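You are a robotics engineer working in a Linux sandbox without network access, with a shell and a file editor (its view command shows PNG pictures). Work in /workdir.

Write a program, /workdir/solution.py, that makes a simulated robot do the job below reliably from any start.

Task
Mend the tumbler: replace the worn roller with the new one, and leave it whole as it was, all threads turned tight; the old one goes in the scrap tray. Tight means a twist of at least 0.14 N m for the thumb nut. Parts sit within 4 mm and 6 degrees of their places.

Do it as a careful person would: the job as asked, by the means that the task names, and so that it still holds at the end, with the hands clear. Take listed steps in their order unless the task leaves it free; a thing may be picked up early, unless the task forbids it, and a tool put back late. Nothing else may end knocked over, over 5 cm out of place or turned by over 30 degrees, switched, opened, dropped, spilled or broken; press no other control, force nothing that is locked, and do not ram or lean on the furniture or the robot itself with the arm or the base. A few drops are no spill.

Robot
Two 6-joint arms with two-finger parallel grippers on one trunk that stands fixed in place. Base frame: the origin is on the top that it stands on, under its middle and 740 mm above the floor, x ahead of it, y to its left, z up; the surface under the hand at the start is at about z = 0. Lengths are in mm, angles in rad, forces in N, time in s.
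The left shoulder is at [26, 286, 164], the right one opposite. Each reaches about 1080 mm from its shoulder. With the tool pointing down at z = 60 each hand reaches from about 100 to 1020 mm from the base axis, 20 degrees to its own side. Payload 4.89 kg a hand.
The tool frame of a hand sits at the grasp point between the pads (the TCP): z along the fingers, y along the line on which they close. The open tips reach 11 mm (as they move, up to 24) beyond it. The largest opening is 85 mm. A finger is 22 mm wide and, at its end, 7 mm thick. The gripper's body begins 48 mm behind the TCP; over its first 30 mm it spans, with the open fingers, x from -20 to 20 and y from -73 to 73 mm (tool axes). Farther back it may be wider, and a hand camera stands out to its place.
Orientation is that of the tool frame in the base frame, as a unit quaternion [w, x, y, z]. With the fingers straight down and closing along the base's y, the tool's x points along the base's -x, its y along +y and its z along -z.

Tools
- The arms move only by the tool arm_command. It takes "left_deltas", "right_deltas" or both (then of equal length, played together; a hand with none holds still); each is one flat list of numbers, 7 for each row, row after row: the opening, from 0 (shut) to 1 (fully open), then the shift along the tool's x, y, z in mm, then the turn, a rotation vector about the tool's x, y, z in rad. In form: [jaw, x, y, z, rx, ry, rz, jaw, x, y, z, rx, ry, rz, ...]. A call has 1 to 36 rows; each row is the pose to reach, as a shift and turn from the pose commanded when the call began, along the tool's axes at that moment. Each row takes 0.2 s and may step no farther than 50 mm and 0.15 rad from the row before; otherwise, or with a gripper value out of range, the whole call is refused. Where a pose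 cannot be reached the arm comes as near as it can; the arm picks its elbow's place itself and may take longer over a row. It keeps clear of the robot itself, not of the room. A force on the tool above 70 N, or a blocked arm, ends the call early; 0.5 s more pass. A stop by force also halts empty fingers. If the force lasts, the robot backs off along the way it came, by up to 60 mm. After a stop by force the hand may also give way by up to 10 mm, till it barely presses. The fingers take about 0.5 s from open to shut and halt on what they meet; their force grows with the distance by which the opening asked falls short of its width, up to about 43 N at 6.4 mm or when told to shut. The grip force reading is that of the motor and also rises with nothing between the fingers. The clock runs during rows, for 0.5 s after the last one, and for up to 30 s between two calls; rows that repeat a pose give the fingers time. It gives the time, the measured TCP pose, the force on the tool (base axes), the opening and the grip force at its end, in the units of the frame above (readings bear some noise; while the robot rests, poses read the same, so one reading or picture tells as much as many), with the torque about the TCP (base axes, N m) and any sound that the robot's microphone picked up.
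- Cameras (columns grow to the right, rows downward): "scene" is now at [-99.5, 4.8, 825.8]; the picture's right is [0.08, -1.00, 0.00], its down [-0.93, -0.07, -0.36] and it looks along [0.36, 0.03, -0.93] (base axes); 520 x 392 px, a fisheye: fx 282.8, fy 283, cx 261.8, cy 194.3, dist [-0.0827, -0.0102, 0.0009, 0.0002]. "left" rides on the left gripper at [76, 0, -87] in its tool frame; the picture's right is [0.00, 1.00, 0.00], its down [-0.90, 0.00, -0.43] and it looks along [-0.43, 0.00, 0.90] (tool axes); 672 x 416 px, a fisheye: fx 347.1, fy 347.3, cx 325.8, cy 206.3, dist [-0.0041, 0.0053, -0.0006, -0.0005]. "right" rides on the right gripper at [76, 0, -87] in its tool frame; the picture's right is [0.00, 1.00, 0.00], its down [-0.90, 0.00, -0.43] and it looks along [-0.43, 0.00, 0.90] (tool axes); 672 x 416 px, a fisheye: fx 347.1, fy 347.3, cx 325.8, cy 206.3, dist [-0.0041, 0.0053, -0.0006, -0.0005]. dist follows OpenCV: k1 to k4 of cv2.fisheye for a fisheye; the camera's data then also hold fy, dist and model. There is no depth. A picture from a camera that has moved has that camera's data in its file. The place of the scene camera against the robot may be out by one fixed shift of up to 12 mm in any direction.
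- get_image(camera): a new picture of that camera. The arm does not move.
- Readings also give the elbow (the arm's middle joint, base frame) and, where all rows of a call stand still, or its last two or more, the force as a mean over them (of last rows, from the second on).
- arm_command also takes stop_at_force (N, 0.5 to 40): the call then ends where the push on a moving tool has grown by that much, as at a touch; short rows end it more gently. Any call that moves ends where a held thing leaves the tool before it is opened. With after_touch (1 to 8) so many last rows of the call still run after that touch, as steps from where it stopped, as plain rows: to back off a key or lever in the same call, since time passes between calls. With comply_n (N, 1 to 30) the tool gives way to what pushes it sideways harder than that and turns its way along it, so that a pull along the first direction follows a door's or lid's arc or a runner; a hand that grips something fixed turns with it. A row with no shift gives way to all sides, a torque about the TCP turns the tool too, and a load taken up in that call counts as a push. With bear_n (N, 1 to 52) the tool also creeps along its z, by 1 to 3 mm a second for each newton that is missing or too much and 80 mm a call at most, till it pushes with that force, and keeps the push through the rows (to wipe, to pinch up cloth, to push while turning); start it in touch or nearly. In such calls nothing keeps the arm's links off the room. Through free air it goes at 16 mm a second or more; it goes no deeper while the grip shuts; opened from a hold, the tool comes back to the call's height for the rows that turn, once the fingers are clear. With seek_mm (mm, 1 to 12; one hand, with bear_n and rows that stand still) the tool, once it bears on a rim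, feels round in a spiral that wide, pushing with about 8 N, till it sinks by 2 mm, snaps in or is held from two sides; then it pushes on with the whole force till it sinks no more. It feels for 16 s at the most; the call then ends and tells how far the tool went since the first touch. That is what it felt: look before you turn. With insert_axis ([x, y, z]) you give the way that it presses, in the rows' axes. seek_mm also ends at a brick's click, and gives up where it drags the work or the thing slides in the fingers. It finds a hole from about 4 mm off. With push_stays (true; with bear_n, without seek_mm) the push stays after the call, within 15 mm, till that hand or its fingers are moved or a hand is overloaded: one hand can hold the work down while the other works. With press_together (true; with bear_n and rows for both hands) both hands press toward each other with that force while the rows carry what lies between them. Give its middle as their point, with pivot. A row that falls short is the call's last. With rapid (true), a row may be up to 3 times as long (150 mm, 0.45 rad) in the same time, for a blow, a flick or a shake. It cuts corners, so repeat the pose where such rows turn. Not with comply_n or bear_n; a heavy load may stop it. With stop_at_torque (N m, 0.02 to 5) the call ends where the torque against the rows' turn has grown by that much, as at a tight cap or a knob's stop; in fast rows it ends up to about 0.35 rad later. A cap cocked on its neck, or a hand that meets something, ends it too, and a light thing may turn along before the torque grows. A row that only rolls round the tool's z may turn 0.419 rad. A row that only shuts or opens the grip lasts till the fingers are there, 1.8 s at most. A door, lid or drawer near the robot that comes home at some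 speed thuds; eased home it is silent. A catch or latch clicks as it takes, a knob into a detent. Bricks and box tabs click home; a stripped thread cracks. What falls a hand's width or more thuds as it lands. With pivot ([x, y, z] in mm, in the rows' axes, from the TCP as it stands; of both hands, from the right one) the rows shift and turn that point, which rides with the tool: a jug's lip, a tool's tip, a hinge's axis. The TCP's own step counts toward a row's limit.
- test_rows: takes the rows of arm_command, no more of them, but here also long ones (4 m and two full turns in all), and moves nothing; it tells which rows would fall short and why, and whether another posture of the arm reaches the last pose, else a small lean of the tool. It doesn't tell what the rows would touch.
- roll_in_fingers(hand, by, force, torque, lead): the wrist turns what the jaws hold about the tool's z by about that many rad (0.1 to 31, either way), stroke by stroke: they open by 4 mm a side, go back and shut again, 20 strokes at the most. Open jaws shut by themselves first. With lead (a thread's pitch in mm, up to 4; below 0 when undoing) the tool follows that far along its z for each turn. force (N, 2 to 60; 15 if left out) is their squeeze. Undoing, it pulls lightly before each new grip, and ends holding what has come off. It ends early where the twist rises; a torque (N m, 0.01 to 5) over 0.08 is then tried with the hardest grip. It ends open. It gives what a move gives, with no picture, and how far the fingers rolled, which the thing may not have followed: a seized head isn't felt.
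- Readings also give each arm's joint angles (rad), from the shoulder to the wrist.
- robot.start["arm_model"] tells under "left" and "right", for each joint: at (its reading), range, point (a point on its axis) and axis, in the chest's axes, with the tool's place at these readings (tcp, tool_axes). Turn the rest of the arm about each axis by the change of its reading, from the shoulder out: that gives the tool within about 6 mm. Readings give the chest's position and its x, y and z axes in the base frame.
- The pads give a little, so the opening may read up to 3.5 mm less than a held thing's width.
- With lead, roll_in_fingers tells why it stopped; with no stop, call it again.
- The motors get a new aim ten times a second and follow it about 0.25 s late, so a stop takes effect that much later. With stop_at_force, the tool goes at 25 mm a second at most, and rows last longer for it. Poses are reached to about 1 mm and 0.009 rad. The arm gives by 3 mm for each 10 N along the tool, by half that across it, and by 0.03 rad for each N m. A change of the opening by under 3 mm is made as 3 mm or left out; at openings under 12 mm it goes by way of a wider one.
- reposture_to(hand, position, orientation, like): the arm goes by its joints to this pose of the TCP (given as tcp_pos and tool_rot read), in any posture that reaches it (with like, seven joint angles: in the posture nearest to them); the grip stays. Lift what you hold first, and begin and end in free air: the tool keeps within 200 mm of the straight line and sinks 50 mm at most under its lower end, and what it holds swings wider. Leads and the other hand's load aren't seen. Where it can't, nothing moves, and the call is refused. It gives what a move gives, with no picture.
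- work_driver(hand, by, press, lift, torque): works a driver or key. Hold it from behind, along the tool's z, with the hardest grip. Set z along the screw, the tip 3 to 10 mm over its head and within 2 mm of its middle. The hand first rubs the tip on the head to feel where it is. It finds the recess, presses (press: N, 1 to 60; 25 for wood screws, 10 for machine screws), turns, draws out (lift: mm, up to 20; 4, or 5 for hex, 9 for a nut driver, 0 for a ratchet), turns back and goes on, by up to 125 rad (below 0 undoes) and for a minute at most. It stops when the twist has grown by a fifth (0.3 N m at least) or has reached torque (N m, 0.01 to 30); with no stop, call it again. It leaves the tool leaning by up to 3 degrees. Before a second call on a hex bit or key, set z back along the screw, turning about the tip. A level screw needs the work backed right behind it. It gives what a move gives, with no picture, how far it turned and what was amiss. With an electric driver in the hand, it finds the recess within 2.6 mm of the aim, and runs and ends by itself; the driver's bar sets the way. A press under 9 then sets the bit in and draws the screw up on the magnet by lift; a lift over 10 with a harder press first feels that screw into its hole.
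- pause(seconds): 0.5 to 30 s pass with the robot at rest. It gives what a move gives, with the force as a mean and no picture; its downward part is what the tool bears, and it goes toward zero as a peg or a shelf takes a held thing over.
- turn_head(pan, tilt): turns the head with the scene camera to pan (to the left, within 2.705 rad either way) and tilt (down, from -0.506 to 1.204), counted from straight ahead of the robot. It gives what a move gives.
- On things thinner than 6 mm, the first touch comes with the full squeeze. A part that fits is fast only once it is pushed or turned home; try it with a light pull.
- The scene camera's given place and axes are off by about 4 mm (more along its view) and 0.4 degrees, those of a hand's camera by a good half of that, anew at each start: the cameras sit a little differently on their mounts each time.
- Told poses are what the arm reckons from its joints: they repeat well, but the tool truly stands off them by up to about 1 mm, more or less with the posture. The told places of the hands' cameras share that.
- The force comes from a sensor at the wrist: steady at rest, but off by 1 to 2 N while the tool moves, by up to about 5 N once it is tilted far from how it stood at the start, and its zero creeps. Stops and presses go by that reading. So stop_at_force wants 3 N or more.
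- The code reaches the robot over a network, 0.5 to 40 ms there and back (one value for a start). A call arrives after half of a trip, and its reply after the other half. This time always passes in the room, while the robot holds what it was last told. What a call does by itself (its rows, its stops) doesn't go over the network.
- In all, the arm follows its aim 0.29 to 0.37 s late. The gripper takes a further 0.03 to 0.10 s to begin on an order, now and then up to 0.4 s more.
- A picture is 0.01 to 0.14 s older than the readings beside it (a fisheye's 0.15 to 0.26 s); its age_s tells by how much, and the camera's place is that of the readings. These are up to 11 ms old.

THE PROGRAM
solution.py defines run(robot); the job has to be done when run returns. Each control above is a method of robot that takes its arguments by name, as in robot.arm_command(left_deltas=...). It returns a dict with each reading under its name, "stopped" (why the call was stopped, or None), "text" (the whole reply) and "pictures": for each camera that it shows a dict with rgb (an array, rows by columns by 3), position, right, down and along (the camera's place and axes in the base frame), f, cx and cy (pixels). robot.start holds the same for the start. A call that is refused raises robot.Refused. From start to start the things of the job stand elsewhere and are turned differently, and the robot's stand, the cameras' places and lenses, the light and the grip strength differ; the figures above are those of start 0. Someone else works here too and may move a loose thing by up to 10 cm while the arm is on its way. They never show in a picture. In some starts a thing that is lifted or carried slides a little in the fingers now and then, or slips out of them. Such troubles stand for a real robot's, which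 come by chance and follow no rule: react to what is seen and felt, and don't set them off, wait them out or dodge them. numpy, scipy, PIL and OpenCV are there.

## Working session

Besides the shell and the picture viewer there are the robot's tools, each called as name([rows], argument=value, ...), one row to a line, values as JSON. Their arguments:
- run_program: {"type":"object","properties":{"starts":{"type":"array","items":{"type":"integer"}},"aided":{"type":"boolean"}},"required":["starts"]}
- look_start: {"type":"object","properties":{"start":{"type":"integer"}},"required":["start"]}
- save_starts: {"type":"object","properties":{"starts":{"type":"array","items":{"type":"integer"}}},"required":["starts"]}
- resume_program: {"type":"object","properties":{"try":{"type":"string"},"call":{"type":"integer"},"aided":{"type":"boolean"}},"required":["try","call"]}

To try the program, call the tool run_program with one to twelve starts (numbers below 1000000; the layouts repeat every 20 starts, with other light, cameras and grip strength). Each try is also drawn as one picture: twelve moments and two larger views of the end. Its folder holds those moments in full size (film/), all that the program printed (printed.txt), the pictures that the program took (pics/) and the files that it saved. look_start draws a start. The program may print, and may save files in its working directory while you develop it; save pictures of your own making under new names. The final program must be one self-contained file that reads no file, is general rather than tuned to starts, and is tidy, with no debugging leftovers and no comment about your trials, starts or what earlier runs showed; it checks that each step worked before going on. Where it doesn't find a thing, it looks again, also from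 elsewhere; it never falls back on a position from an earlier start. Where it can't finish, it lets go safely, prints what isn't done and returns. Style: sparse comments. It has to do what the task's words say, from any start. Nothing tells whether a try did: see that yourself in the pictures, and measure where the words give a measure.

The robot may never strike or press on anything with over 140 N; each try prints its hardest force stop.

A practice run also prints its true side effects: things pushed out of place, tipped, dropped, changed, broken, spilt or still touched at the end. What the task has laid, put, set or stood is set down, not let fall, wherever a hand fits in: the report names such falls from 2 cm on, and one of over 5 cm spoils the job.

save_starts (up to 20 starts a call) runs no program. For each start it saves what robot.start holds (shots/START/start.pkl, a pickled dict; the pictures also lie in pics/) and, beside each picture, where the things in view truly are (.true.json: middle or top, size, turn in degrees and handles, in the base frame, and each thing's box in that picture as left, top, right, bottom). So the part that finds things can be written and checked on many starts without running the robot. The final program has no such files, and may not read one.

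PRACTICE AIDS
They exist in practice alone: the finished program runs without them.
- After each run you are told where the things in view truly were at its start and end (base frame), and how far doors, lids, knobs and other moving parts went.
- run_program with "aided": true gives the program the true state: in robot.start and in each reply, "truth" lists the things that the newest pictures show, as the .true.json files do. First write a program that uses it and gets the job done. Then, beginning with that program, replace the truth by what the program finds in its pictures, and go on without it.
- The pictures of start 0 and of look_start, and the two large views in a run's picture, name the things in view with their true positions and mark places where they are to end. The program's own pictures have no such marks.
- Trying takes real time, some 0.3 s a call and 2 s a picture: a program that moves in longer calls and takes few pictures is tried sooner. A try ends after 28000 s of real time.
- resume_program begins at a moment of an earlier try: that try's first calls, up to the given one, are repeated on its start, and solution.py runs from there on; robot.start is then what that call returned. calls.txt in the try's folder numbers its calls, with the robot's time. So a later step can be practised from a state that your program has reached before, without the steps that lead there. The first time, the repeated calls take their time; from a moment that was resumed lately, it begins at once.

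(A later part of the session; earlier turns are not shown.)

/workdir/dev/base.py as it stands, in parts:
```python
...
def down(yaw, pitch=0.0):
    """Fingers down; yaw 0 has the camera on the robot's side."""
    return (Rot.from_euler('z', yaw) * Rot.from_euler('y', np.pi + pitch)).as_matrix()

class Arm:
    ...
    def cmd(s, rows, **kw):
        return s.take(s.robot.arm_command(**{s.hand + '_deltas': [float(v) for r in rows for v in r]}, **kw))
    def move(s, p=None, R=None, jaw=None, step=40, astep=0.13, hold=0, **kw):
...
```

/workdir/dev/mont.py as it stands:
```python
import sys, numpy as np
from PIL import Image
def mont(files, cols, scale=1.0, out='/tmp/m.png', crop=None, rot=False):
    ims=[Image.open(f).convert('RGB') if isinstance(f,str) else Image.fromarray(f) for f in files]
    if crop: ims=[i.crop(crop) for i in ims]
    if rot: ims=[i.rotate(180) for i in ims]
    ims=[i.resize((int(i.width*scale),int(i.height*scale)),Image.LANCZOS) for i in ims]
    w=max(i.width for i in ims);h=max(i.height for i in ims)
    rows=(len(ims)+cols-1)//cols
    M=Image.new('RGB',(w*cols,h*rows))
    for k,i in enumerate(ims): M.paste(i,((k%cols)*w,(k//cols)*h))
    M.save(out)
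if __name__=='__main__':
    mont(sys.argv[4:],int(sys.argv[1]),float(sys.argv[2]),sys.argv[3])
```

```bash
cd /workdir; head -16 runs/003_start1/printed.txt | cut -c1-220; cd runs/003_start1/pics; ls *_right.png; python3 /workdir/dev/mont.py 3 1 /tmp/m.png $(ls *_right.png | tail -n +2)
```

```text
above t 12.1 p [337.7 -54.2 189.7] f [-1.   0.3  0.2] tq [-0.03 -0.16  0.  ] gap 85.0 0.0 q7 2.157 stop None []
[-0.3  0.8 -0.3]
[-0.2  0.5  0. ] [-0.00148797  0.00421712 -0.00469219]
[-0.3  0.6 -0.1] [-0.00133999 -0.0042668   0.00379169]
[ 1.  -0.4 -0.1] [-0.00133999 -0.0042668   0.00379169]
[-0.1 -0.4 -0.2] [-0.00153733  0.00704497 -0.00469218]
down t 17.6 p [337.7 -55.2 110.4] f [0.3 0.6 1.2] tq [-0.08  0.03  0.01] gap 75.3 0.0 q7 2.159 stop None []
shut t 19.5 p [337.8 -55.2 110.2] f [0.7 0.1 0.4] tq [ 0.   -0.1  -0.02] gap 49.9 39.1 q7 2.161 stop None []
lift t 21.6 p [338.2 -54.9 190.3] f [-0.2  0.7 -3. ] tq [-0.1  -0.04 -0.01] gap 49.9 39.0 q7 2.159 stop None []
carry t 24.6 p [ 350.7 -349.7  189.4] f [-0.3  0.5 -3.1] tq [-0.08 -0.03 -0.02] gap 49.9 38.7 q7 -0.23 stop None []
low t 26.0 p [ 350.8 -350.    54.6] f [-0.3  1.  -3. ] tq [-0.14 -0.05  0.01] gap 49.9 39.3 q7 -0.23 stop None []
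touch t 27.5 p [ 351.6 -349.8   42.3] f [ 0.   0.5 -2.6] tq [-0.09 -0.02  0.01] gap 49.9 39.7 q7 -0.23 stop stopped in row 5 (right hand): the force on the tool changed by as much as was asked; the commanded pose now lie
open t 28.5 p [ 351.5 -349.8   42.2] f [0.5 0.6 0.1] tq [-0.1   0.06  0.02] gap 72.2 0.1 q7 -0.23 stop None []
at nut t 35.3 p [ 340.2 -116.6  118. ] f [-0.4  0.3  0.4] tq [-0.03 -0.05  0.01] gap 37.8 0.0 q7 2.026 stop None []
at nut t 36.2 p [ 340.1 -116.8  116.7] f [-0.4 -0.2 -0.4] tq [ 0.03 -0.07 -0.01] gap 37.8 0.0 q7 2.032 stop None []
roll t 91.0 p [ 338.7 -117.   118.8] f [-0.1  0.4  0.1] tq [-0.05 -0.01 -0.02] gap 32.4 0.1 q7 -0.541 stop None ['fingers rolled: -12.008', 'strokes: 5']
000_right.png
006_right.png
014_right.png
019_right.png
027_right.png
030_right.png
034_right.png
037_right.png
040_right.png
043_right.png
046_right.png
048_right.png
```

View /tmp/m.png

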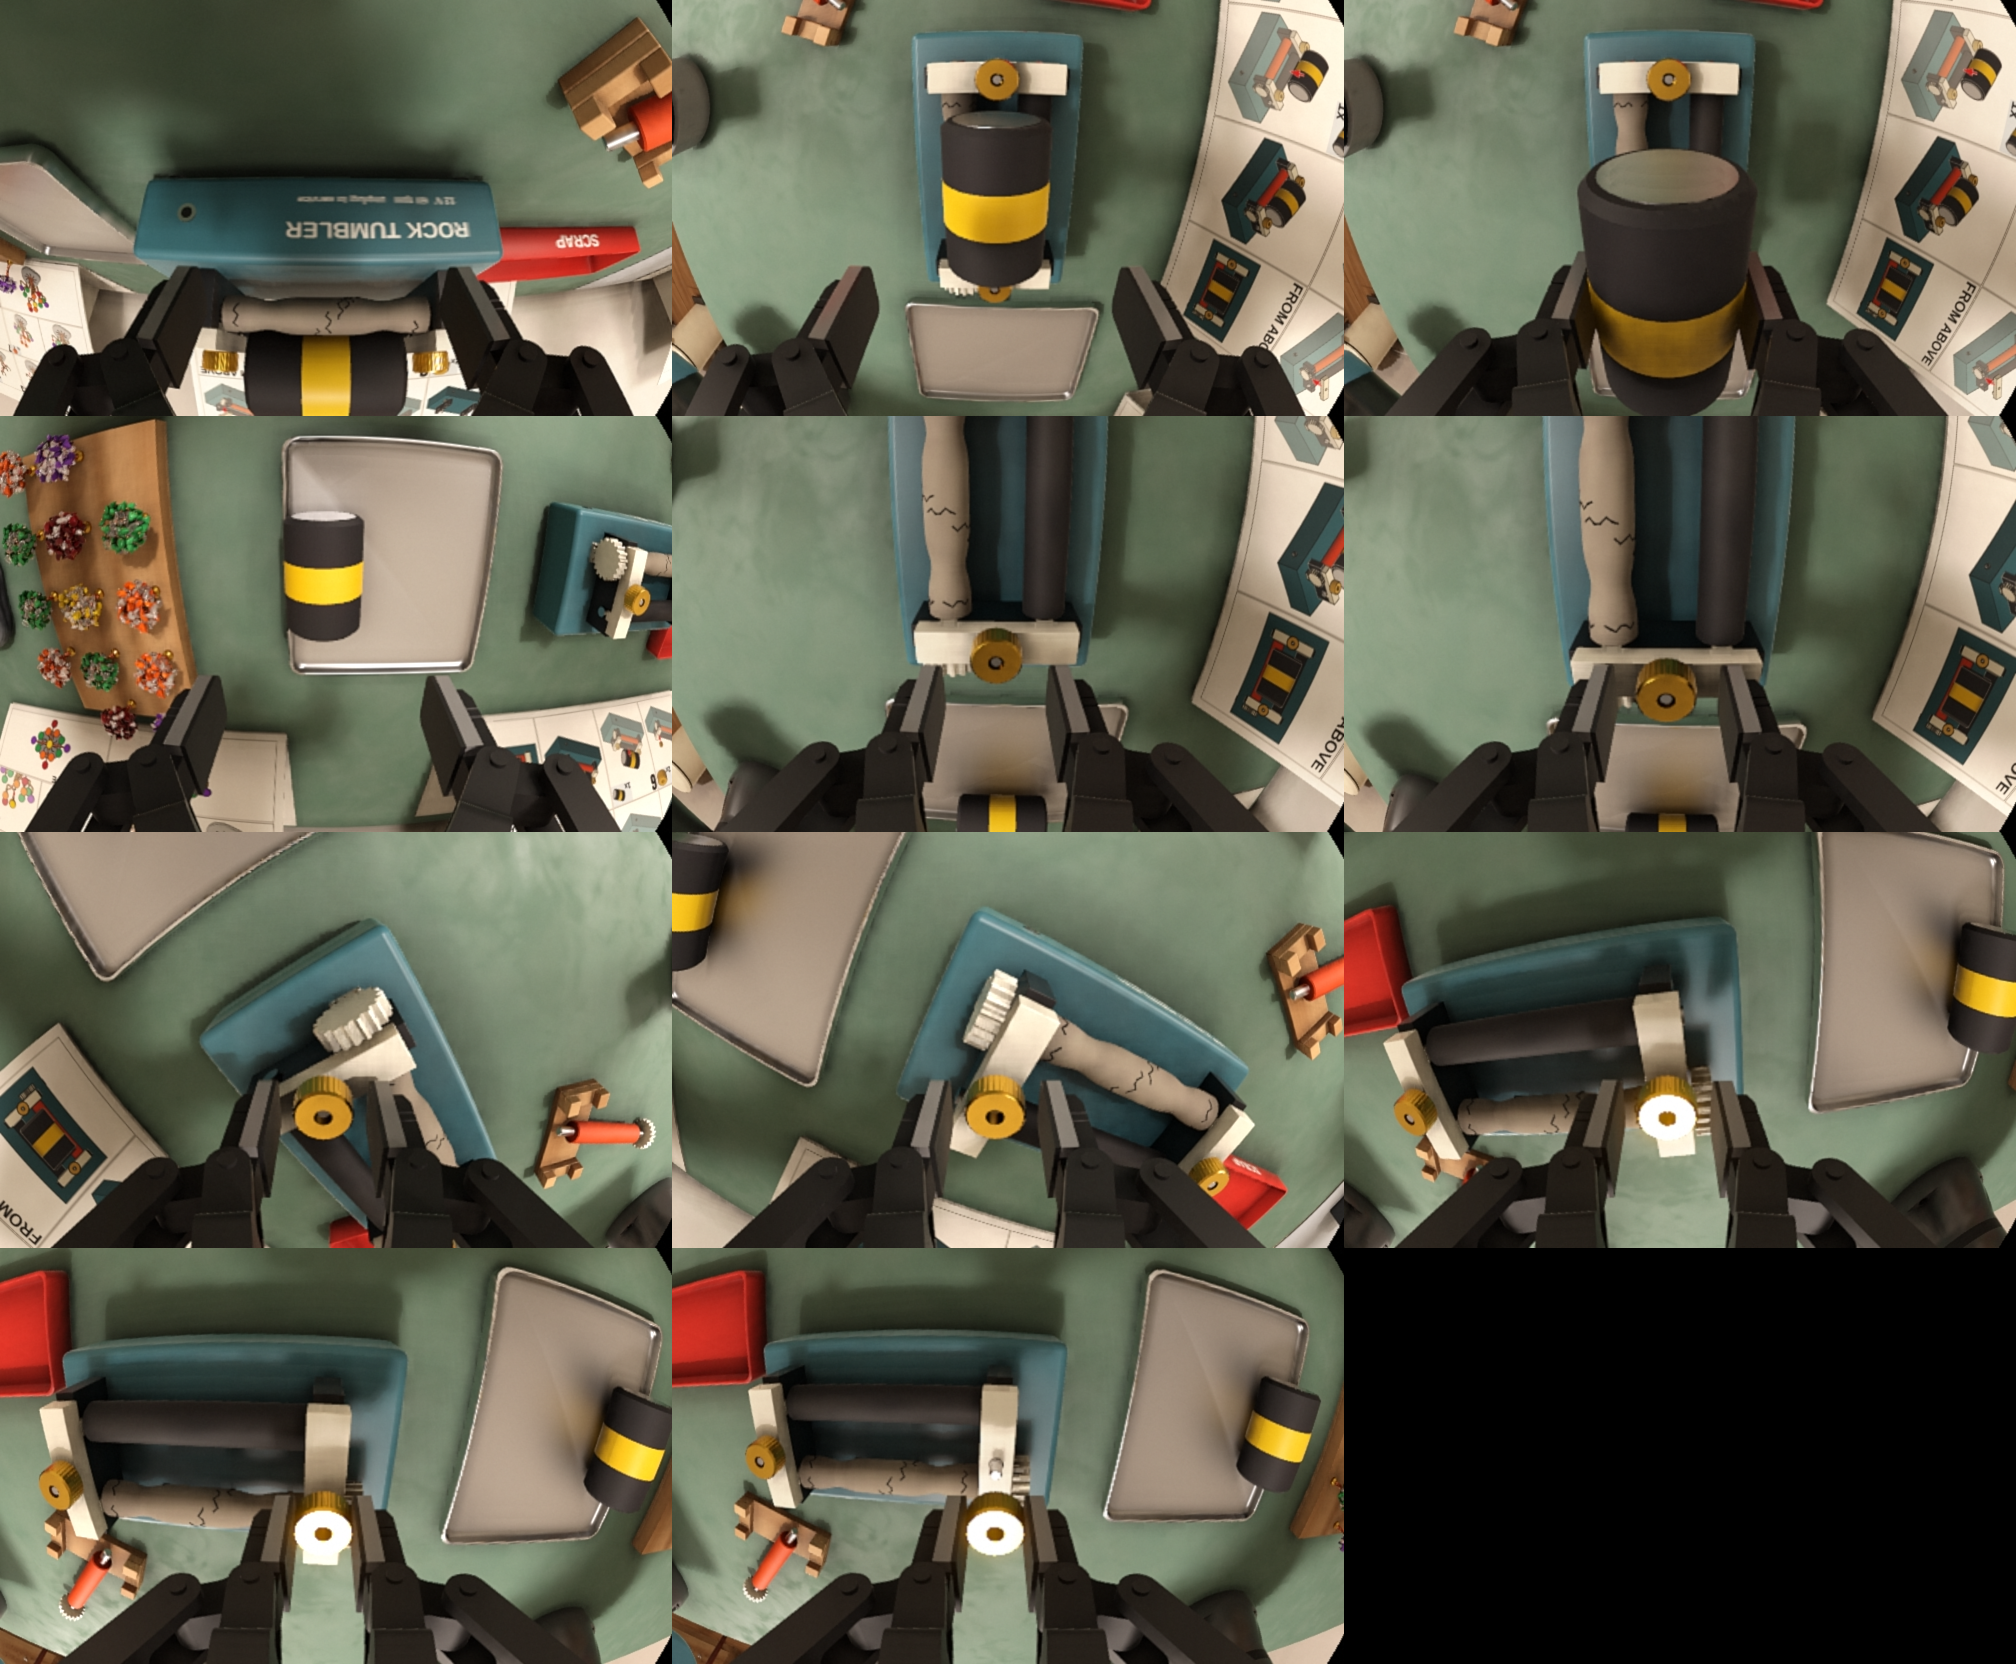

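```bash
cd /workdir; grep touch runs/003_start1/printed.txt; cat runs/003_start1/calls.txt | tr '\n' ';'; ls -la --time-style=full-iso runs/003_start1 runs/003_start1/pics | head -30; python3 -c "
import pickle
s=pickle.load(open('shots/1/start.pkl','rb'))
print(s['arm_model'])"
```

```text
touch t 27.5 p [ 351.6 -349.8   42.3] f [ 0.   0.5 -2.6] tq [-0.09 -0.02  0.01] gap 49.9 39.7 q7 -0.23 stop stopped in row 5 (right hand): the force on the tool changed by as much as was asked; the commanded pose now lies on the row's line, as far along as the tool got ["stopped in row 5 (right hand): the force on the tool changed by as much as was asked; the commanded pose now lies on the row's line, as far along as the tool got"]
1 1.9 s arm_command;2 4.1 s arm_command;3 6.0 s arm_command;4 7.4 s arm_command;5 7.4 s get_image;6 8.9 s arm_command;7 12.1 s arm_command;8 13.6 s pause;9 14.5 s arm_command;10 15.3 s arm_command;11 16.2 s arm_command;12 16.2 s get_image;13 17.6 s arm_command;14 19.5 s arm_command;15 21.6 s arm_command;16 21.6 s get_image;17 24.6 s arm_command;18 26.0 s arm_command;19 27.5 s arm_command;20 28.5 s arm_command;21 30.0 s arm_command;22 30.0 s get_image;23 33.0 s arm_command;24 34.1 s arm_command;25 34.1 s get_image;26 35.3 s arm_command;27 36.2 s arm_command;28 36.2 s get_image;29 91.0 s roll_in_fingers;30 91.0 s get_image;31 158.0 s roll_in_fingers;32 158.0 s get_image;33 210.8 s roll_in_fingers;34 210.8 s get_image;35 228.5 s roll_in_fingers;36 228.5 s get_image;37 230.4 s arm_command;38 230.4 s get_image;runs/003_start1:
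total 1364
drwxr-xr-x 4 agent agent    4096 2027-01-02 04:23:18.484584811 +0000 .
drwxr-xr-x 4 agent agent    4096 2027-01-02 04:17:49.124570919 +0000 ..
-rw-r--r-- 1 agent agent     817 1970-01-01 00:00:00.000000000 +0000 calls.txt
drwxr-xr-x 2 agent agent    4096 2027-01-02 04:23:18.476584810 +0000 film
-rw-r--r-- 1 agent agent 1363523 1970-01-01 00:00:00.000000000 +0000 film.png
drwxr-xr-x 2 agent agent    4096 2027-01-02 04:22:58.861150746 +0000 pics
-rw-r--r-- 1 agent agent    3893 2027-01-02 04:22:58.868583983 +0000 printed.txt
-rw-r--r-- 1 agent agent    4352 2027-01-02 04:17:49.129743969 +0000 solution.py

runs/003_start1/pics:
total 4640
drwxr-xr-x 2 agent agent   4096 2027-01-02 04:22:58.861150746 +0000 .
drwxr-xr-x 4 agent agent   4096 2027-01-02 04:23:18.484584811 +0000 ..
-rw-r--r-- 1 agent agent    271 1970-01-01 00:00:00.000000000 +0000 000_left.json
-rw-r--r-- 1 agent agent 338140 1970-01-01 00:00:00.000000000 +0000 000_left.png
-rw-r--r-- 1 agent agent    271 1970-01-01 00:00:00.000000000 +0000 000_right.json
-rw-r--r-- 1 agent agent 364848 1970-01-01 00:00:00.000000000 +0000 000_right.png
-rw-r--r-- 1 agent agent    271 1970-01-01 00:00:00.000000000 +0000 000_scene.json
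-rw-r--r-- 1 agent agent 266818 1970-01-01 00:00:00.000000000 +0000 000_scene.png
-rw-r--r-- 1 agent agent    271 1970-01-01 00:00:00.000000000 +0000 006_right.json
-rw-r--r-- 1 agent agent 333564 1970-01-01 00:00:00.000000000 +0000 006_right.png
-rw-r--r-- 1 agent agent    273 1970-01-01 00:00:00.000000000 +0000 014_right.json
-rw-r--r-- 1 agent agent 344296 1970-01-01 00:00:00.000000000 +0000 014_right.png
-rw-r--r-- 1 agent agent    273 1970-01-01 00:00:00.000000000 +0000 019_right.json
-rw-r--r-- 1 agent agent 342329 1970-01-01 00:00:00.000000000 +0000 019_right.png
-rw-r--r-- 1 agent agent    271 1970-01-01 00:00:00.000000000 +0000 027_right.json
-rw-r--r-- 1 agent agent 362166 1970-01-01 00:00:00.000000000 +0000 027_right.png
-rw-r--r-- 1 agent agent    275 1970-01-01 00:00:00.000000000 +0000 030_right.json
{'left': {'at': [0.2323, 0.07505, 0.00017, 1.64689, 1.72299, 1.57062, 0.2323], 'range': [[-2.96706, 2.96706], [-1.65806, 1.95477], [0.0, 0.0], [0.03491, 2.86234], [-1.15192, 4.76475], [-2.96706, 2.96706], [-3.05433, 3.05433]], 'point': [[60.0, 420.0, 0.0], [28.2, 285.7, 0.0], [28.2, 285.7, 0.0], [89.4, 405.9, 423.8], [466.5, 316.6, 364.9], [437.2, 193.0, 364.9], [534.7, 169.9, 265.0]], 'axis': [[0.0, 0.0, -1.0], [0.2303, 0.9731, 0.0], [0.0, 0.0, 0.0], [0.2303, 0.9731, 0.0], [-0.2303, -0.9731, 0.0], [0.9731, -0.2303, 0.0011], [-0.0011, 0.0005, 1.0]], 'slides': [False, False, False, False, False, False, False], 'tcp': [534.8, 169.9, 122.9], 'tool_axes': [[-1.0, 0.0002, -0.0011], [0.0002, 1.0, -0.0005], [0.0011, -0.0005, -1.0]]}, 'right': {'at': [0.11013, 0.10175, 0.0, 1.62316, 1.72578, 1.57132, 0.10961], 'range': [[-2.96706, 2.96706], [-1.65806, 1.95477], [0.0, 0.0], [0.03491, 2.86234], [-1.15192, 4.76475], [-2.96706, 2.96706], [-3.05433, 3.05433]], 'point': [[60.0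, -420.0, 0.0], [44.8, -282.8, 0.0], [44.8, -282.8, 0.0], [102.2, -408.3, 422.8], [487.2, -365.7, 362.6], [473.2, -239.5, 362.6], [572.7, -228.6, 262.7]], 'axis': [[0.0, 0.0, 1.0], [-0.1099, 0.9939, 0.0], [0.0, 0.0, 0.0], [-0.1099, 0.9939, 0.0], [0.1099, -0.9939, 0.0], [-0.9939, -0.1099, -0.0008], [0.0008, -0.0005, -1.0]], 'slides': [False, False, False, False, False, False, False], 'tcp': [572.8, -228.7, 120.6], 'tool_axes': [[-1.0, -0.0004, -0.0008], [-0.0004, 1.0, -0.0005], [0.0008, -0.0005, -1.0]]}}
```

```bash
cd /workdir; cat > dev/ex3.py <<'EOF'
import time
def run(robot):
    A = Arm(robot, 'right')
    r = A.move([350,-200,300], down(0))
    def st(tag, rows, **kw):
        t0=A.r['t']
        r = A.cmd(rows, **kw)
        print(tag, A.p, (Rot.from_matrix(down(0).T@A.R).as_rotvec()*1000).round(0), A.q, round(r['t']-t0,1), r['stopped'], A.gap)
    for k in range(3): st('zero', [[1,0,0,0,0,0,0]])
    for k in range(6): st('x+.2', [[1,0.2,0,0,0,0,0]])
    for k in range(6): st('x-.2', [[1,-0.2,0,0,0,0,0]])
    for k in range(3):
        st('z+10', [[1,0,0,10,0,0,0]])
        st('z-10', [[1,0,0,-10,0,0,0]])
    for k in range(2):
        st('z+10 hold', [[1,0,0,10,0,0,0]]*4)
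        st('z-10 hold', [[1,0,0,-10,0,0,0]]*4)
    st('rapid', [[1,80*k,0,0,0,0,0.3*k] for k in (1,2)]+[[1,160,0,0,0,0,0.6]], rapid=True)
    st('zero', [[1,0,0,0,0,0,0]])
    R=Rot.from_rotvec([0,0,-0.6]); d=R.apply([-160,0,0])
    st('rapid back', [[1,*(d*k/2),0,0,-0.3*k] for k in (1,2)], rapid=True)
    st('zero', [[1,0,0,0,0,0,0]])
    st('roll', [[.4,0,0,0,0,0,-0.4*k] for k in range(1,8)])
    try:
        st('long roll', [[.4,0,0,0.064*k,0,0,0.4*k] for k in range(1,14)])
    except robot.Refused as e:
        print('refused', e)
        st('long roll', [[.4,0,0,0.064*k,0,0,0.4*k] for k in range(1,14)], rapid=True)
    st('stroke', [[.2,0,0,0,0,0,0]]+[[.2,0,0,0,0,0,-0.4*k] for k in range(1,14)]+[[.36,0,0,0,0,0,-5.2]]+[[.36,0,0,0,0,0,-0.4*k] for k in range(12,-1,-1)])
    r = robot.turn_head(pan=0, tilt=1.2); print(r['t'], r['pictures'].keys())
EOF
cat dev/base.py dev/ex3.py > solution.py
```

```text
(no output)
```

run_program(starts=[1,2,3])

```text
start 1: the program ran to its end; ended at 44 s after 34 calls; force stops 0; side effects: none; picture: runs/004_start1/film.png
truly, at the start (base frame, mm): rock tumbler base middle [338.0, -60.0, 51.0], turned -88.0 degrees; black idle roller middle [360.0, -54.0, 70.0], turned -88.0 degrees; new roller middle [162.0, 110.0, 17.0], turned 139.0 degrees; bearing keeper middle [336.0, 8.0, 83.0], turned -88.0 degrees; bearing keeper middle [340.0, -117.0, 83.0], turned -88.0 degrees; tumbler barrel middle [338.0, -55.0, 101.0], turned -88.0 degrees; thumb nut middle [336.0, 7.0, 97.0], turned -88.0 degrees; thumb nut middle [340.0, -117.0, 97.0], turned -88.0 degrees; worn roller middle [316.0, -60.0, 70.0], turned -88.0 degrees; scrap tray top [401.0, 165.0, 4.0], turned -90.0 degrees; leaflet middle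 [616.0, -9.0, 133.0], turned -91.0 degrees; scrap tray middle [401.0, 165.0, 14.0], turned -90.0 degrees; purple amethyst sprig middle [488.0, -490.0, 36.0], turned -90.0 degrees; steel parts tray middle [351.0, -295.0, 7.0], turned -90.0 degrees; orange carnelian sprig middle [427.0, -490.0, 36.0], turned -90.0 degrees; red garnet sprig middle [488.0, -550.0, 36.0], turned -90.0 degrees
truly, at the end (base frame, mm): rock tumbler base middle [338.0, -60.0, 51.0], turned -88.0 degrees; black idle roller middle [360.0, -54.0, 70.0], turned -88.0 degrees; new roller middle [162.0, 110.0, 17.0], turned 139.0 degrees; bearing keeper middle [336.0, 8.0, 83.0], turned -88.0 degrees; bearing keeper middle [340.0, -117.0, 83.0], turned -88.0 degrees; tumbler barrel middle [338.0, -55.0, 101.0], turned -88.0 degrees; thumb nut middle [336.0, 7.0, 97.0], turned -88.0 degrees; thumb nut middle [340.0, -117.0, 97.0], turned -88.0 degrees; worn roller middle [316.0, -60.0, 70.0], turned -88.0 degrees; scrap tray top [401.0, 165.0, 4.0], turned -90.0 degrees; leaflet middle [616.0, -9.0, 133.0], turned -91.0 degrees; scrap tray middle [401.0, 165.0, 14.0], turned -90.0 degrees; steel parts tray middle [351.0, -295.0, 7.0], turned -90.0 degrees; orange carnelian sprig middle [366.0, -490.0, 36.0], turned -90.0 degrees; green aventurine sprig middle [305.0, -490.0, 36.0], turned -90.0 degrees; orange carnelian sprig middle [427.0, -490.0, 36.0], turned -90.0 degrees
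 -2.  0.] [ 0.272 -0.37   0.     1.99   1.62   1.571  0.272] 0.8 None 85.0
x-.2 [ 349.4 -200.3  299.7] [ 0. -2.  0.] [ 0.272 -0.37   0.     1.99   1.62   1.571  0.272] 0.9 None 85.0
x-.2 [ 349.3 -200.3  299.7] [ 0. -2.  0.] [ 0.272 -0.37   0.     1.99   1.62   1.571  0.272] 0.8 None 85.0
x-.2 [ 349.4 -200.3  299.7] [ 0. -2.  0.] [ 0.272 -0.37   0.     1.99   1.62   1.571  0.272] 0.8 None 85.0
x-.2 [ 349.4 -200.3  299.7] [ 0. -2.  0.] [ 0.272 -0.37   0.     1.99   1.62   1.571  0.272] 0.9 None 85.0
x-.2 [ 350.3 -200.5  299.6] [ 0. -2.  0.] [ 0.271 -0.368  0.     1.988  1.62   1.571  0.271] 0.8 None 85.0
z+10 [ 350.3 -200.2  290. ] [0. 0. 0.] [ 0.271 -0.367  0.     2.011  1.644  1.571  0.271] 0.9 None 85.0
z-10 [ 350.2 -200.3  299.6] [ 0. -2.  0.] [ 0.271 -0.37   0.     1.988  1.62   1.571  0.271] 0.8 None 85.0
z+10 [ 350.1 -200.4  290.3] [0. 0. 0.] [ 0.271 -0.368  0.     2.011  1.644  1.571  0.271] 0.9 None 85.0
z-10 [ 350.2 -200.4  300.1] [ 0. -2.  0.] [ 0.271 -0.37   0.     1.988  1.62   1.571  0.271] 0.8 None 85.0
z+10 [ 350.3 -200.5  289.6] [0. 0. 0.] [ 0.271 -0.367  0.     2.012  1.646  1.571  0.271] 0.9 None 85.0
z-10 [ 350.1 -200.4  300.1] [ 0. -2.  0.] [ 0.271 -0.37   0.     1.988  1.62   1.571  0.271] 0.8 None 85.0
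z+10 hold [ 350.4 -200.2  289.6] [ 0. -2.  0.] [ 0.271 -0.368  0.     2.012  1.646  1.571  0.271] 1.5 None 85.0
z-10 hold [ 350.2 -200.5  300. ] [ 0. -2.  0.] [ 0.271 -0.37   0.     1.988  1.62   1.571  0.271] 1.4 None 85.0
z+10 hold [ 350.1 -200.4  290.4] [ 0. -2.  0.] [ 0.271 -0.368  0.     2.011  1.644  1.571  0.271] 1.4 None 85.0
z-10 hold [ 350.1 -200.4  299.4] [ 0. -2.  0.] [ 0.271 -0.37   0.     1.988  1.62   1.571  0.271] 1.5 None 85.0
rapid [ 190.1 -200.2  299.8] [  2.   2. 601.] [ 0.483 -0.691  0.     2.133  1.44   1.569  1.084] 1.4 None 85.0
zero [ 190.5 -200.1  299.8] [  2.   2. 599.] [ 0.482 -0.691  0.     2.133  1.44   1.569  1.082] 0.8 None 85.0
rapid back [ 349.3 -199.6  299.8] [ 2. -2.  2.] [ 0.276 -0.37   0.     1.988  1.62   1.573  0.278] 2.0 None 85.0
zero [ 350.3 -199.6  299.7] [ 2. -2.  2.] [ 0.274 -0.368  0.     1.988  1.621  1.573  0.276] 1.7 None 85.0
roll [ 350.4 -199.5  299.5] [   -3.     3. -2802.] [ 0.272 -0.367  0.     1.986  1.618  1.571 -2.529] 2.1 None 33.9
long roll [ 350.5 -199.7  299.3] [  -5.   -5. 2401.] [ 0.276 -0.368  0.     1.988  1.623  1.574  2.677] 3.2 None 33.9
stroke [ 350.6 -200.   299. ] [   0.   -3. 2403.] [ 0.272 -0.367  0.     1.988  1.623  1.573  2.677] 6.6 None 30.8
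44.3 dict_keys([])

start 2: the program ran to its end; ended at 45 s after 34 calls; force stops 0; side effects: none; picture: runs/004_start2/film.png
truly, at the start (base frame, mm): rock tumbler base middle [190.0, 2.0, 51.0], turned -66.0 degrees; black idle roller middle [208.0, 15.0, 70.0], turned -66.0 degrees; new roller middle [198.0, 231.0, 16.0], turned -44.0 degrees; bearing keeper middle [162.0, 63.0, 83.0], turned -66.0 degrees; bearing keeper middle [213.0, -50.0, 83.0], turned -66.0 degrees; tumbler barrel middle [188.0, 6.0, 101.0], turned -66.0 degrees; thumb nut middle [213.0, -50.0, 97.0], turned -66.0 degrees; worn roller middle [170.0, -7.0, 70.0], turned -66.0 degrees; scrap tray top [351.0, 215.0, 4.0], turned -90.0 degrees; leaflet middle [559.0, -24.0, 133.0], turned -86.0 degrees; scrap tray middle [351.0, 215.0, 14.0], turned -90.0 degrees; label feeder middle [272.0, 665.0, 38.0], turned -90.0 degrees; address label middle [232.0, 665.0, 75.0], turned -90.0 degrees; roller cradle middle [245.0, 196.0, 13.0], turned -105.0 degrees
truly, at the end (base frame, mm): rock tumbler base middle [190.0, 2.0, 51.0], turned -66.0 degrees; black idle roller middle [208.0, 15.0, 70.0], turned -66.0 degrees; new roller middle [198.0, 231.0, 16.0], turned -44.0 degrees; bearing keeper middle [162.0, 63.0, 83.0], turned -66.0 degrees; bearing keeper middle [213.0, -50.0, 83.0], turned -66.0 degrees; tumbler barrel middle [188.0, 6.0, 101.0], turned -66.0 degrees; thumb nut middle [162.0, 63.0, 97.0], turned -66.0 degrees; thumb nut middle [213.0, -50.0, 97.0], turned -66.0 degrees; worn roller middle [170.0, -7.0, 70.0], turned -66.0 degrees; scrap tray top [351.0, 215.0, 4.0], turned -90.0 degrees; steel parts tray middle [301.0, -245.0, 7.0], turned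 -90.0 degrees; leaflet middle [559.0, -24.0, 133.0], turned -86.0 degrees; orange carnelian sprig middle [377.0, -440.0, 36.0], turned -90.0 degrees; orange carnelian sprig middle [316.0, -440.0, 36.0], turned -90.0 degrees; purple amethyst sprig middle [438.0, -440.0, 36.0], turned -90.0 degrees; green aventurine sprig middle [255.0, -440.0, 36.0], turned -90.0 degrees
 [ 0.271 -0.372  0.     1.99   1.618  1.569  0.269] 0.9 None 85.1
x-.2 [ 349.  -200.4  299.9] [-2.  0. -2.] [ 0.271 -0.372  0.     1.99   1.618  1.569  0.269] 1.0 None 85.1
x-.2 [ 349.  -200.4  299.9] [-2.  0. -2.] [ 0.271 -0.372  0.     1.99   1.618  1.569  0.269] 0.9 None 85.1
x-.2 [ 349.  -200.4  299.9] [-2.  0. -2.] [ 0.271 -0.372  0.     1.99   1.618  1.569  0.269] 0.9 None 85.1
x-.2 [ 349.9 -200.   299.8] [-2.  0. -2.] [ 0.271 -0.37   0.     1.988  1.618  1.569  0.269] 0.9 None 85.1
x-.2 [ 349.9 -200.   299.8] [-2.  0. -2.] [ 0.271 -0.37   0.     1.988  1.618  1.569  0.269] 0.9 None 85.1
z+10 [ 349.8 -200.1  290.4] [-2.  0. -2.] [ 0.271 -0.368  0.     2.011  1.644  1.569  0.269] 0.9 None 85.1
z-10 [ 349.6 -200.2  300.2] [-2. -2. -2.] [ 0.271 -0.37   0.     1.988  1.618  1.569  0.269] 0.9 None 85.1
z+10 [ 349.7 -200.3  289.9] [-2.  0. -2.] [ 0.271 -0.368  0.     2.012  1.644  1.569  0.269] 0.9 None 85.1
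z-10 [ 349.9 -200.1  300.4] [-2. -2. -2.] [ 0.271 -0.37   0.     1.988  1.618  1.569  0.269] 0.9 None 85.1
z+10 [ 349.9 -200.2  290. ] [-2.  0. -2.] [ 0.271 -0.368  0.     2.012  1.644  1.569  0.269] 1.0 None 85.1
z-10 [ 349.7 -199.9  300.3] [-2. -2. -2.] [ 0.271 -0.37   0.     1.986  1.618  1.569  0.269] 0.9 None 85.1
z+10 hold [ 349.6 -200.1  290.3] [-2.  0. -2.] [ 0.271 -0.368  0.     2.012  1.644  1.569  0.269] 1.5 None 85.1
z-10 hold [ 349.7 -200.1  300. ] [-2.  0. -2.] [ 0.271 -0.37   0.     1.988  1.618  1.569  0.269] 1.5 None 85.1
z+10 hold [ 349.8 -200.2  289.8] [-2.  0. -2.] [ 0.271 -0.368  0.     2.012  1.646  1.569  0.269] 1.5 None 85.1
z-10 hold [ 349.7 -200.3  299.9] [-2.  0. -2.] [ 0.271 -0.37   0.     1.988  1.618  1.569  0.269] 1.5 None 85.1
rapid [ 189.9 -200.4  300.3] [  0.  -6. 603.] [ 0.487 -0.695  0.     2.135  1.443  1.574  1.089] 1.3 None 85.1
zero [ 190.3 -200.5  300.2] [  0.  -4. 601.] [ 0.485 -0.695  0.     2.135  1.443  1.573  1.086] 0.9 None 85.1
rapid back [ 349.9 -200.6  300.2] [-2.  4.  4.] [ 0.269 -0.368  0.     1.984  1.613  1.567  0.271] 1.1 None 85.1
zero [ 350.3 -200.5  300.2] [-2.  0.  4.] [ 0.271 -0.37   0.     1.986  1.618  1.569  0.274] 1.0 None 85.1
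roll [ 350.4 -200.4  300.1] [   -3.     3. -2800.] [ 0.271 -0.367  0.     1.984  1.614  1.571 -2.529] 2.1 None 34.5
long roll [ 349.8 -199.9  299.1] [   5.    0. 2399.] [ 0.272 -0.367  0.     1.986  1.616  1.571  2.672] 3.3 None 34.5
stroke [ 350.  -199.8  299.3] [   3.    5. 2399.] [ 0.271 -0.367  0.     1.986  1.618  1.567  2.669] 6.7 None 30.4
44.9 dict_keys([])

start 3: the program ran to its end; ended at 42 s after 34 calls; force stops 0; side effects: none; picture: runs/004_start3/film.png
truly, at the start (base frame, mm): rock tumbler base middle [278.0, -74.0, 51.0], turned -98.0 degrees; black idle roller middle [301.0, -73.0, 70.0], turned -98.0 degrees; new roller middle [78.0, 143.0, 12.0], turned 85.0 degrees; bearing keeper middle [287.0, -8.0, 83.0], turned -98.0 degrees; bearing keeper middle [271.0, -131.0, 83.0], turned -98.0 degrees; tumbler barrel middle [279.0, -69.0, 101.0], turned -98.0 degrees; thumb nut middle [287.0, -8.0, 97.0], turned -98.0 degrees; thumb nut middle [271.0, -131.0, 97.0], turned -98.0 degrees; worn roller middle [257.0, -71.0, 70.0], turned -98.0 degrees; scrap tray top [401.0, 165.0, 4.0], turned -90.0 degrees; leaflet middle [581.0, -61.0, 133.0], turned -87.0 degrees; scrap tray middle [401.0, 165.0, 14.0], turned -90.0 degrees; steel parts tray middle [351.0, -295.0, 7.0], turned -90.0 degrees; purple amethyst sprig middle [488.0, -490.0, 36.0], turned -90.0 degrees; orange carnelian sprig middle [427.0, -490.0, 36.0], turned -90.0 degrees
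truly, at the end (base frame, mm): rock tumbler base middle [278.0, -74.0, 51.0], turned -98.0 degrees; black idle roller middle [301.0, -73.0, 70.0], turned -98.0 degrees; new roller middle [78.0, 143.0, 12.0], turned 85.0 degrees; bearing keeper middle [287.0, -8.0, 83.0], turned -98.0 degrees; bearing keeper middle [271.0, -131.0, 83.0], turned -98.0 degrees; tumbler barrel middle [279.0, -69.0, 101.0], turned -98.0 degrees; thumb nut middle [287.0, -8.0, 97.0], turned -98.0 degrees; thumb nut middle [271.0, -131.0, 97.0], turned -98.0 degrees; worn roller middle [257.0, -71.0, 70.0], turned -98.0 degrees; scrap tray top [401.0, 165.0, 4.0], turned -90.0 degrees; steel parts tray middle [351.0, -295.0, 7.0], turned -90.0 degrees; leaflet middle [581.0, -61.0, 133.0], turned -87.0 degrees; orange carnelian sprig middle [366.0, -490.0, 36.0], turned -90.0 degrees; green aventurine sprig middle [305.0, -490.0, 36.0], turned -90.0 degrees; orange carnelian sprig middle [427.0, -490.0, 36.0], turned -90.0 degrees; scrap tray middle [401.0, 165.0, 14.0], turned -90.0 degrees
None 85.2
x-.2 [ 348.9 -200.1  300. ] [0. 0. 0.] [ 0.272 -0.372  0.     1.988  1.616  1.571  0.271] 0.8 None 85.2
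x-.2 [ 348.9 -200.1  300. ] [0. 0. 0.] [ 0.272 -0.372  0.     1.988  1.616  1.571  0.271] 0.8 None 85.2
x-.2 [ 348.9 -200.1  300. ] [0. 0. 0.] [ 0.272 -0.372  0.     1.988  1.616  1.571  0.271] 0.8 None 85.2
x-.2 [ 348.9 -200.1  300. ] [0. 0. 0.] [ 0.272 -0.372  0.     1.988  1.616  1.571  0.271] 0.8 None 85.2
x-.2 [ 349.8 -200.4  300.2] [0. 0. 0.] [ 0.271 -0.37   0.     1.986  1.618  1.571  0.271] 0.8 None 85.2
x-.2 [ 349.8 -200.4  300.1] [0. 0. 0.] [ 0.271 -0.37   0.     1.988  1.618  1.571  0.271] 0.8 None 85.2
z+10 [ 350.  -200.4  290.1] [0. 0. 0.] [ 0.271 -0.368  0.     2.011  1.642  1.571  0.271] 0.8 None 85.2
z-10 [ 350.1 -200.2  299.8] [0. 0. 0.] [ 0.271 -0.37   0.     1.988  1.618  1.571  0.271] 0.8 None 85.2
z+10 [ 349.4 -200.4  290.2] [0. 0. 0.] [ 0.271 -0.368  0.     2.011  1.642  1.571  0.271] 0.8 None 85.2
z-10 [ 349.8 -199.5  300.3] [0. 0. 0.] [ 0.272 -0.368  0.     1.986  1.618  1.571  0.272] 0.8 None 85.2
z+10 [ 349.9 -199.7  290.1] [0. 0. 0.] [ 0.272 -0.367  0.     2.011  1.644  1.571  0.272] 0.8 None 85.2
z-10 [ 349.7 -199.8  300.3] [-2.  0.  0.] [ 0.272 -0.37   0.     1.986  1.618  1.571  0.272] 0.8 None 85.2
z+10 hold [ 349.9 -199.6  290.1] [0. 0. 0.] [ 0.272 -0.367  0.     2.011  1.644  1.571  0.272] 1.4 None 85.2
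z-10 hold [ 349.6 -199.9  300.2] [0. 0. 0.] [ 0.272 -0.37   0.     1.986  1.616  1.571  0.272] 1.4 None 85.2
z+10 hold [ 349.6 -199.9  289.9] [0. 0. 0.] [ 0.272 -0.368  0.     2.011  1.644  1.571  0.272] 1.4 None 85.2
z-10 hold [ 349.5 -199.9  299.9] [0. 0. 0.] [ 0.272 -0.37   0.     1.988  1.618  1.571  0.272] 1.3 None 85.2
rapid [ 189.5 -200.4  300.2] [ -2.   2. 601.] [ 0.483 -0.695  0.     2.133  1.438  1.569  1.084] 1.3 None 85.2
zero [ 189.6 -200.4  300.2] [ -2.   0. 601.] [ 0.483 -0.695  0.     2.135  1.44   1.571  1.084] 0.9 None 85.2
rapid back [ 348.9 -200.   300. ] [0. 4. 4.] [ 0.272 -0.37   0.     1.986  1.613  1.569  0.276] 1.8 None 85.2
zero [ 349.8 -200.2  300.3] [0. 4. 4.] [ 0.271 -0.368  0.     1.984  1.614  1.569  0.274] 1.6 None 85.2
roll [ 349.9 -200.1  300.1] [    3.     3. -2800.] [ 0.274 -0.368  0.     1.986  1.618  1.574 -2.525] 2.0 None 34.3
long roll [ 350.1 -200.2  300. ] [   3.    5. 2401.] [ 0.269 -0.368  0.     1.986  1.616  1.567  2.67 ] 3.2 None 34.3
stroke [ 350.  -200.2  299.4] [   0.    3. 2403.] [ 0.271 -0.368  0.     1.988  1.618  1.569  2.672] 6.6 None 30.5
42.5 dict_keys([])
```

```bash
cd /workdir; ls -la --time-style=full-iso runs/00[456]*/{printed.txt,solution.py}; cat runs/004_start1/printed.txt
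```

```text
-rw-r--r-- 1 agent agent 3495 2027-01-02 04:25:58.671047726 +0000 runs/004_start1/printed.txt
-rw-r--r-- 1 agent agent 3317 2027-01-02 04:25:28.055934888 +0000 runs/004_start1/solution.py
-rw-r--r-- 1 agent agent 3504 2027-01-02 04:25:58.985171470 +0000 runs/004_start2/printed.txt
-rw-r--r-- 1 agent agent 3317 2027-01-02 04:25:27.842286895 +0000 runs/004_start2/solution.py
-rw-r--r-- 1 agent agent 3426 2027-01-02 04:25:56.787561679 +0000 runs/004_start3/printed.txt
-rw-r--r-- 1 agent agent 3317 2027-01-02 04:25:27.753146262 +0000 runs/004_start3/solution.py
zero [ 350.3 -200.3  299.7] [ 0. -2.  0.] [ 0.271 -0.368  0.     1.988  1.62   1.571  0.271] 0.8 None 85.0
zero [ 350.3 -200.3  299.7] [ 0. -2.  0.] [ 0.271 -0.368  0.     1.988  1.62   1.571  0.271] 0.9 None 85.0
zero [ 350.3 -200.3  299.7] [ 0. -2.  0.] [ 0.271 -0.368  0.     1.988  1.62   1.571  0.271] 0.8 None 85.0
x+.2 [ 350.3 -200.3  299.7] [ 0. -2.  0.] [ 0.271 -0.368  0.     1.988  1.62   1.571  0.271] 0.8 None 85.0
x+.2 [ 350.3 -200.3  299.7] [ 0. -2.  0.] [ 0.271 -0.368  0.     1.988  1.62   1.571  0.271] 0.9 None 85.0
x+.2 [ 349.3 -200.3  299.6] [ 0. -2.  0.] [ 0.272 -0.37   0.     1.99   1.62   1.571  0.272] 0.8 None 85.0
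x+.2 [ 349.4 -200.3  299.7] [ 0. -2.  0.] [ 0.272 -0.37   0.     1.99   1.62   1.571  0.272] 0.9 None 85.0
x+.2 [ 349.4 -200.3  299.7] [ 0. -2.  0.] [ 0.272 -0.37   0.     1.99   1.62   1.571  0.272] 0.8 None 85.0
x+.2 [ 349.4 -200.3  299.7] [ 0. -2.  0.] [ 0.272 -0.37   0.     1.99   1.62   1.571  0.272] 0.9 None 85.0
x-.2 [ 349.3 -200.3  299.7] [ 0. -2.  0.] [ 0.272 -0.37   0.     1.99   1.62   1.571  0.272] 0.8 None 85.0
x-.2 [ 349.4 -200.3  299.7] [ 0. -2.  0.] [ 0.272 -0.37   0.     1.99   1.62   1.571  0.272] 0.9 None 85.0
x-.2 [ 349.3 -200.3  299.7] [ 0. -2.  0.] [ 0.272 -0.37   0.     1.99   1.62   1.571  0.272] 0.8 None 85.0
x-.2 [ 349.4 -200.3  299.7] [ 0. -2.  0.] [ 0.272 -0.37   0.     1.99   1.62   1.571  0.272] 0.8 None 85.0
x-.2 [ 349.4 -200.3  299.7] [ 0. -2.  0.] [ 0.272 -0.37   0.     1.99   1.62   1.571  0.272] 0.9 None 85.0
x-.2 [ 350.3 -200.5  299.6] [ 0. -2.  0.] [ 0.271 -0.368  0.     1.988  1.62   1.571  0.271] 0.8 None 85.0
z+10 [ 350.3 -200.2  290. ] [0. 0. 0.] [ 0.271 -0.367  0.     2.011  1.644  1.571  0.271] 0.9 None 85.0
z-10 [ 350.2 -200.3  299.6] [ 0. -2.  0.] [ 0.271 -0.37   0.     1.988  1.62   1.571  0.271] 0.8 None 85.0
z+10 [ 350.1 -200.4  290.3] [0. 0. 0.] [ 0.271 -0.368  0.     2.011  1.644  1.571  0.271] 0.9 None 85.0
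z-10 [ 350.2 -200.4  300.1] [ 0. -2.  0.] [ 0.271 -0.37   0.     1.988  1.62   1.571  0.271] 0.8 None 85.0
z+10 [ 350.3 -200.5  289.6] [0. 0. 0.] [ 0.271 -0.367  0.     2.012  1.646  1.571  0.271] 0.9 None 85.0
z-10 [ 350.1 -200.4  300.1] [ 0. -2.  0.] [ 0.271 -0.37   0.     1.988  1.62   1.571  0.271] 0.8 None 85.0
z+10 hold [ 350.4 -200.2  289.6] [ 0. -2.  0.] [ 0.271 -0.368  0.     2.012  1.646  1.571  0.271] 1.5 None 85.0
z-10 hold [ 350.2 -200.5  300. ] [ 0. -2.  0.] [ 0.271 -0.37   0.     1.988  1.62   1.571  0.271] 1.4 None 85.0
z+10 hold [ 350.1 -200.4  290.4] [ 0. -2.  0.] [ 0.271 -0.368  0.     2.011  1.644  1.571  0.271] 1.4 None 85.0
z-10 hold [ 350.1 -200.4  299.4] [ 0. -2.  0.] [ 0.271 -0.37   0.     1.988  1.62   1.571  0.271] 1.5 None 85.0
rapid [ 190.1 -200.2  299.8] [  2.   2. 601.] [ 0.483 -0.691  0.     2.133  1.44   1.569  1.084] 1.4 None 85.0
zero [ 190.5 -200.1  299.8] [  2.   2. 599.] [ 0.482 -0.691  0.     2.133  1.44   1.569  1.082] 0.8 None 85.0
rapid back [ 349.3 -199.6  299.8] [ 2. -2.  2.] [ 0.276 -0.37   0.     1.988  1.62   1.573  0.278] 2.0 None 85.0
zero [ 350.3 -199.6  299.7] [ 2. -2.  2.] [ 0.274 -0.368  0.     1.988  1.621  1.573  0.276] 1.7 None 85.0
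roll [ 350.4 -199.5  299.5] [   -3.     3. -2802.] [ 0.272 -0.367  0.     1.986  1.618  1.571 -2.529] 2.1 None 33.9
long roll [ 350.5 -199.7  299.3] [  -5.   -5. 2401.] [ 0.276 -0.368  0.     1.988  1.623  1.574  2.677] 3.2 None 33.9
stroke [ 350.6 -200.   299. ] [   0.   -3. 2403.] [ 0.272 -0.367  0.     1.988  1.623  1.573  2.677] 6.6 None 30.8
44.3 dict_keys([])
```

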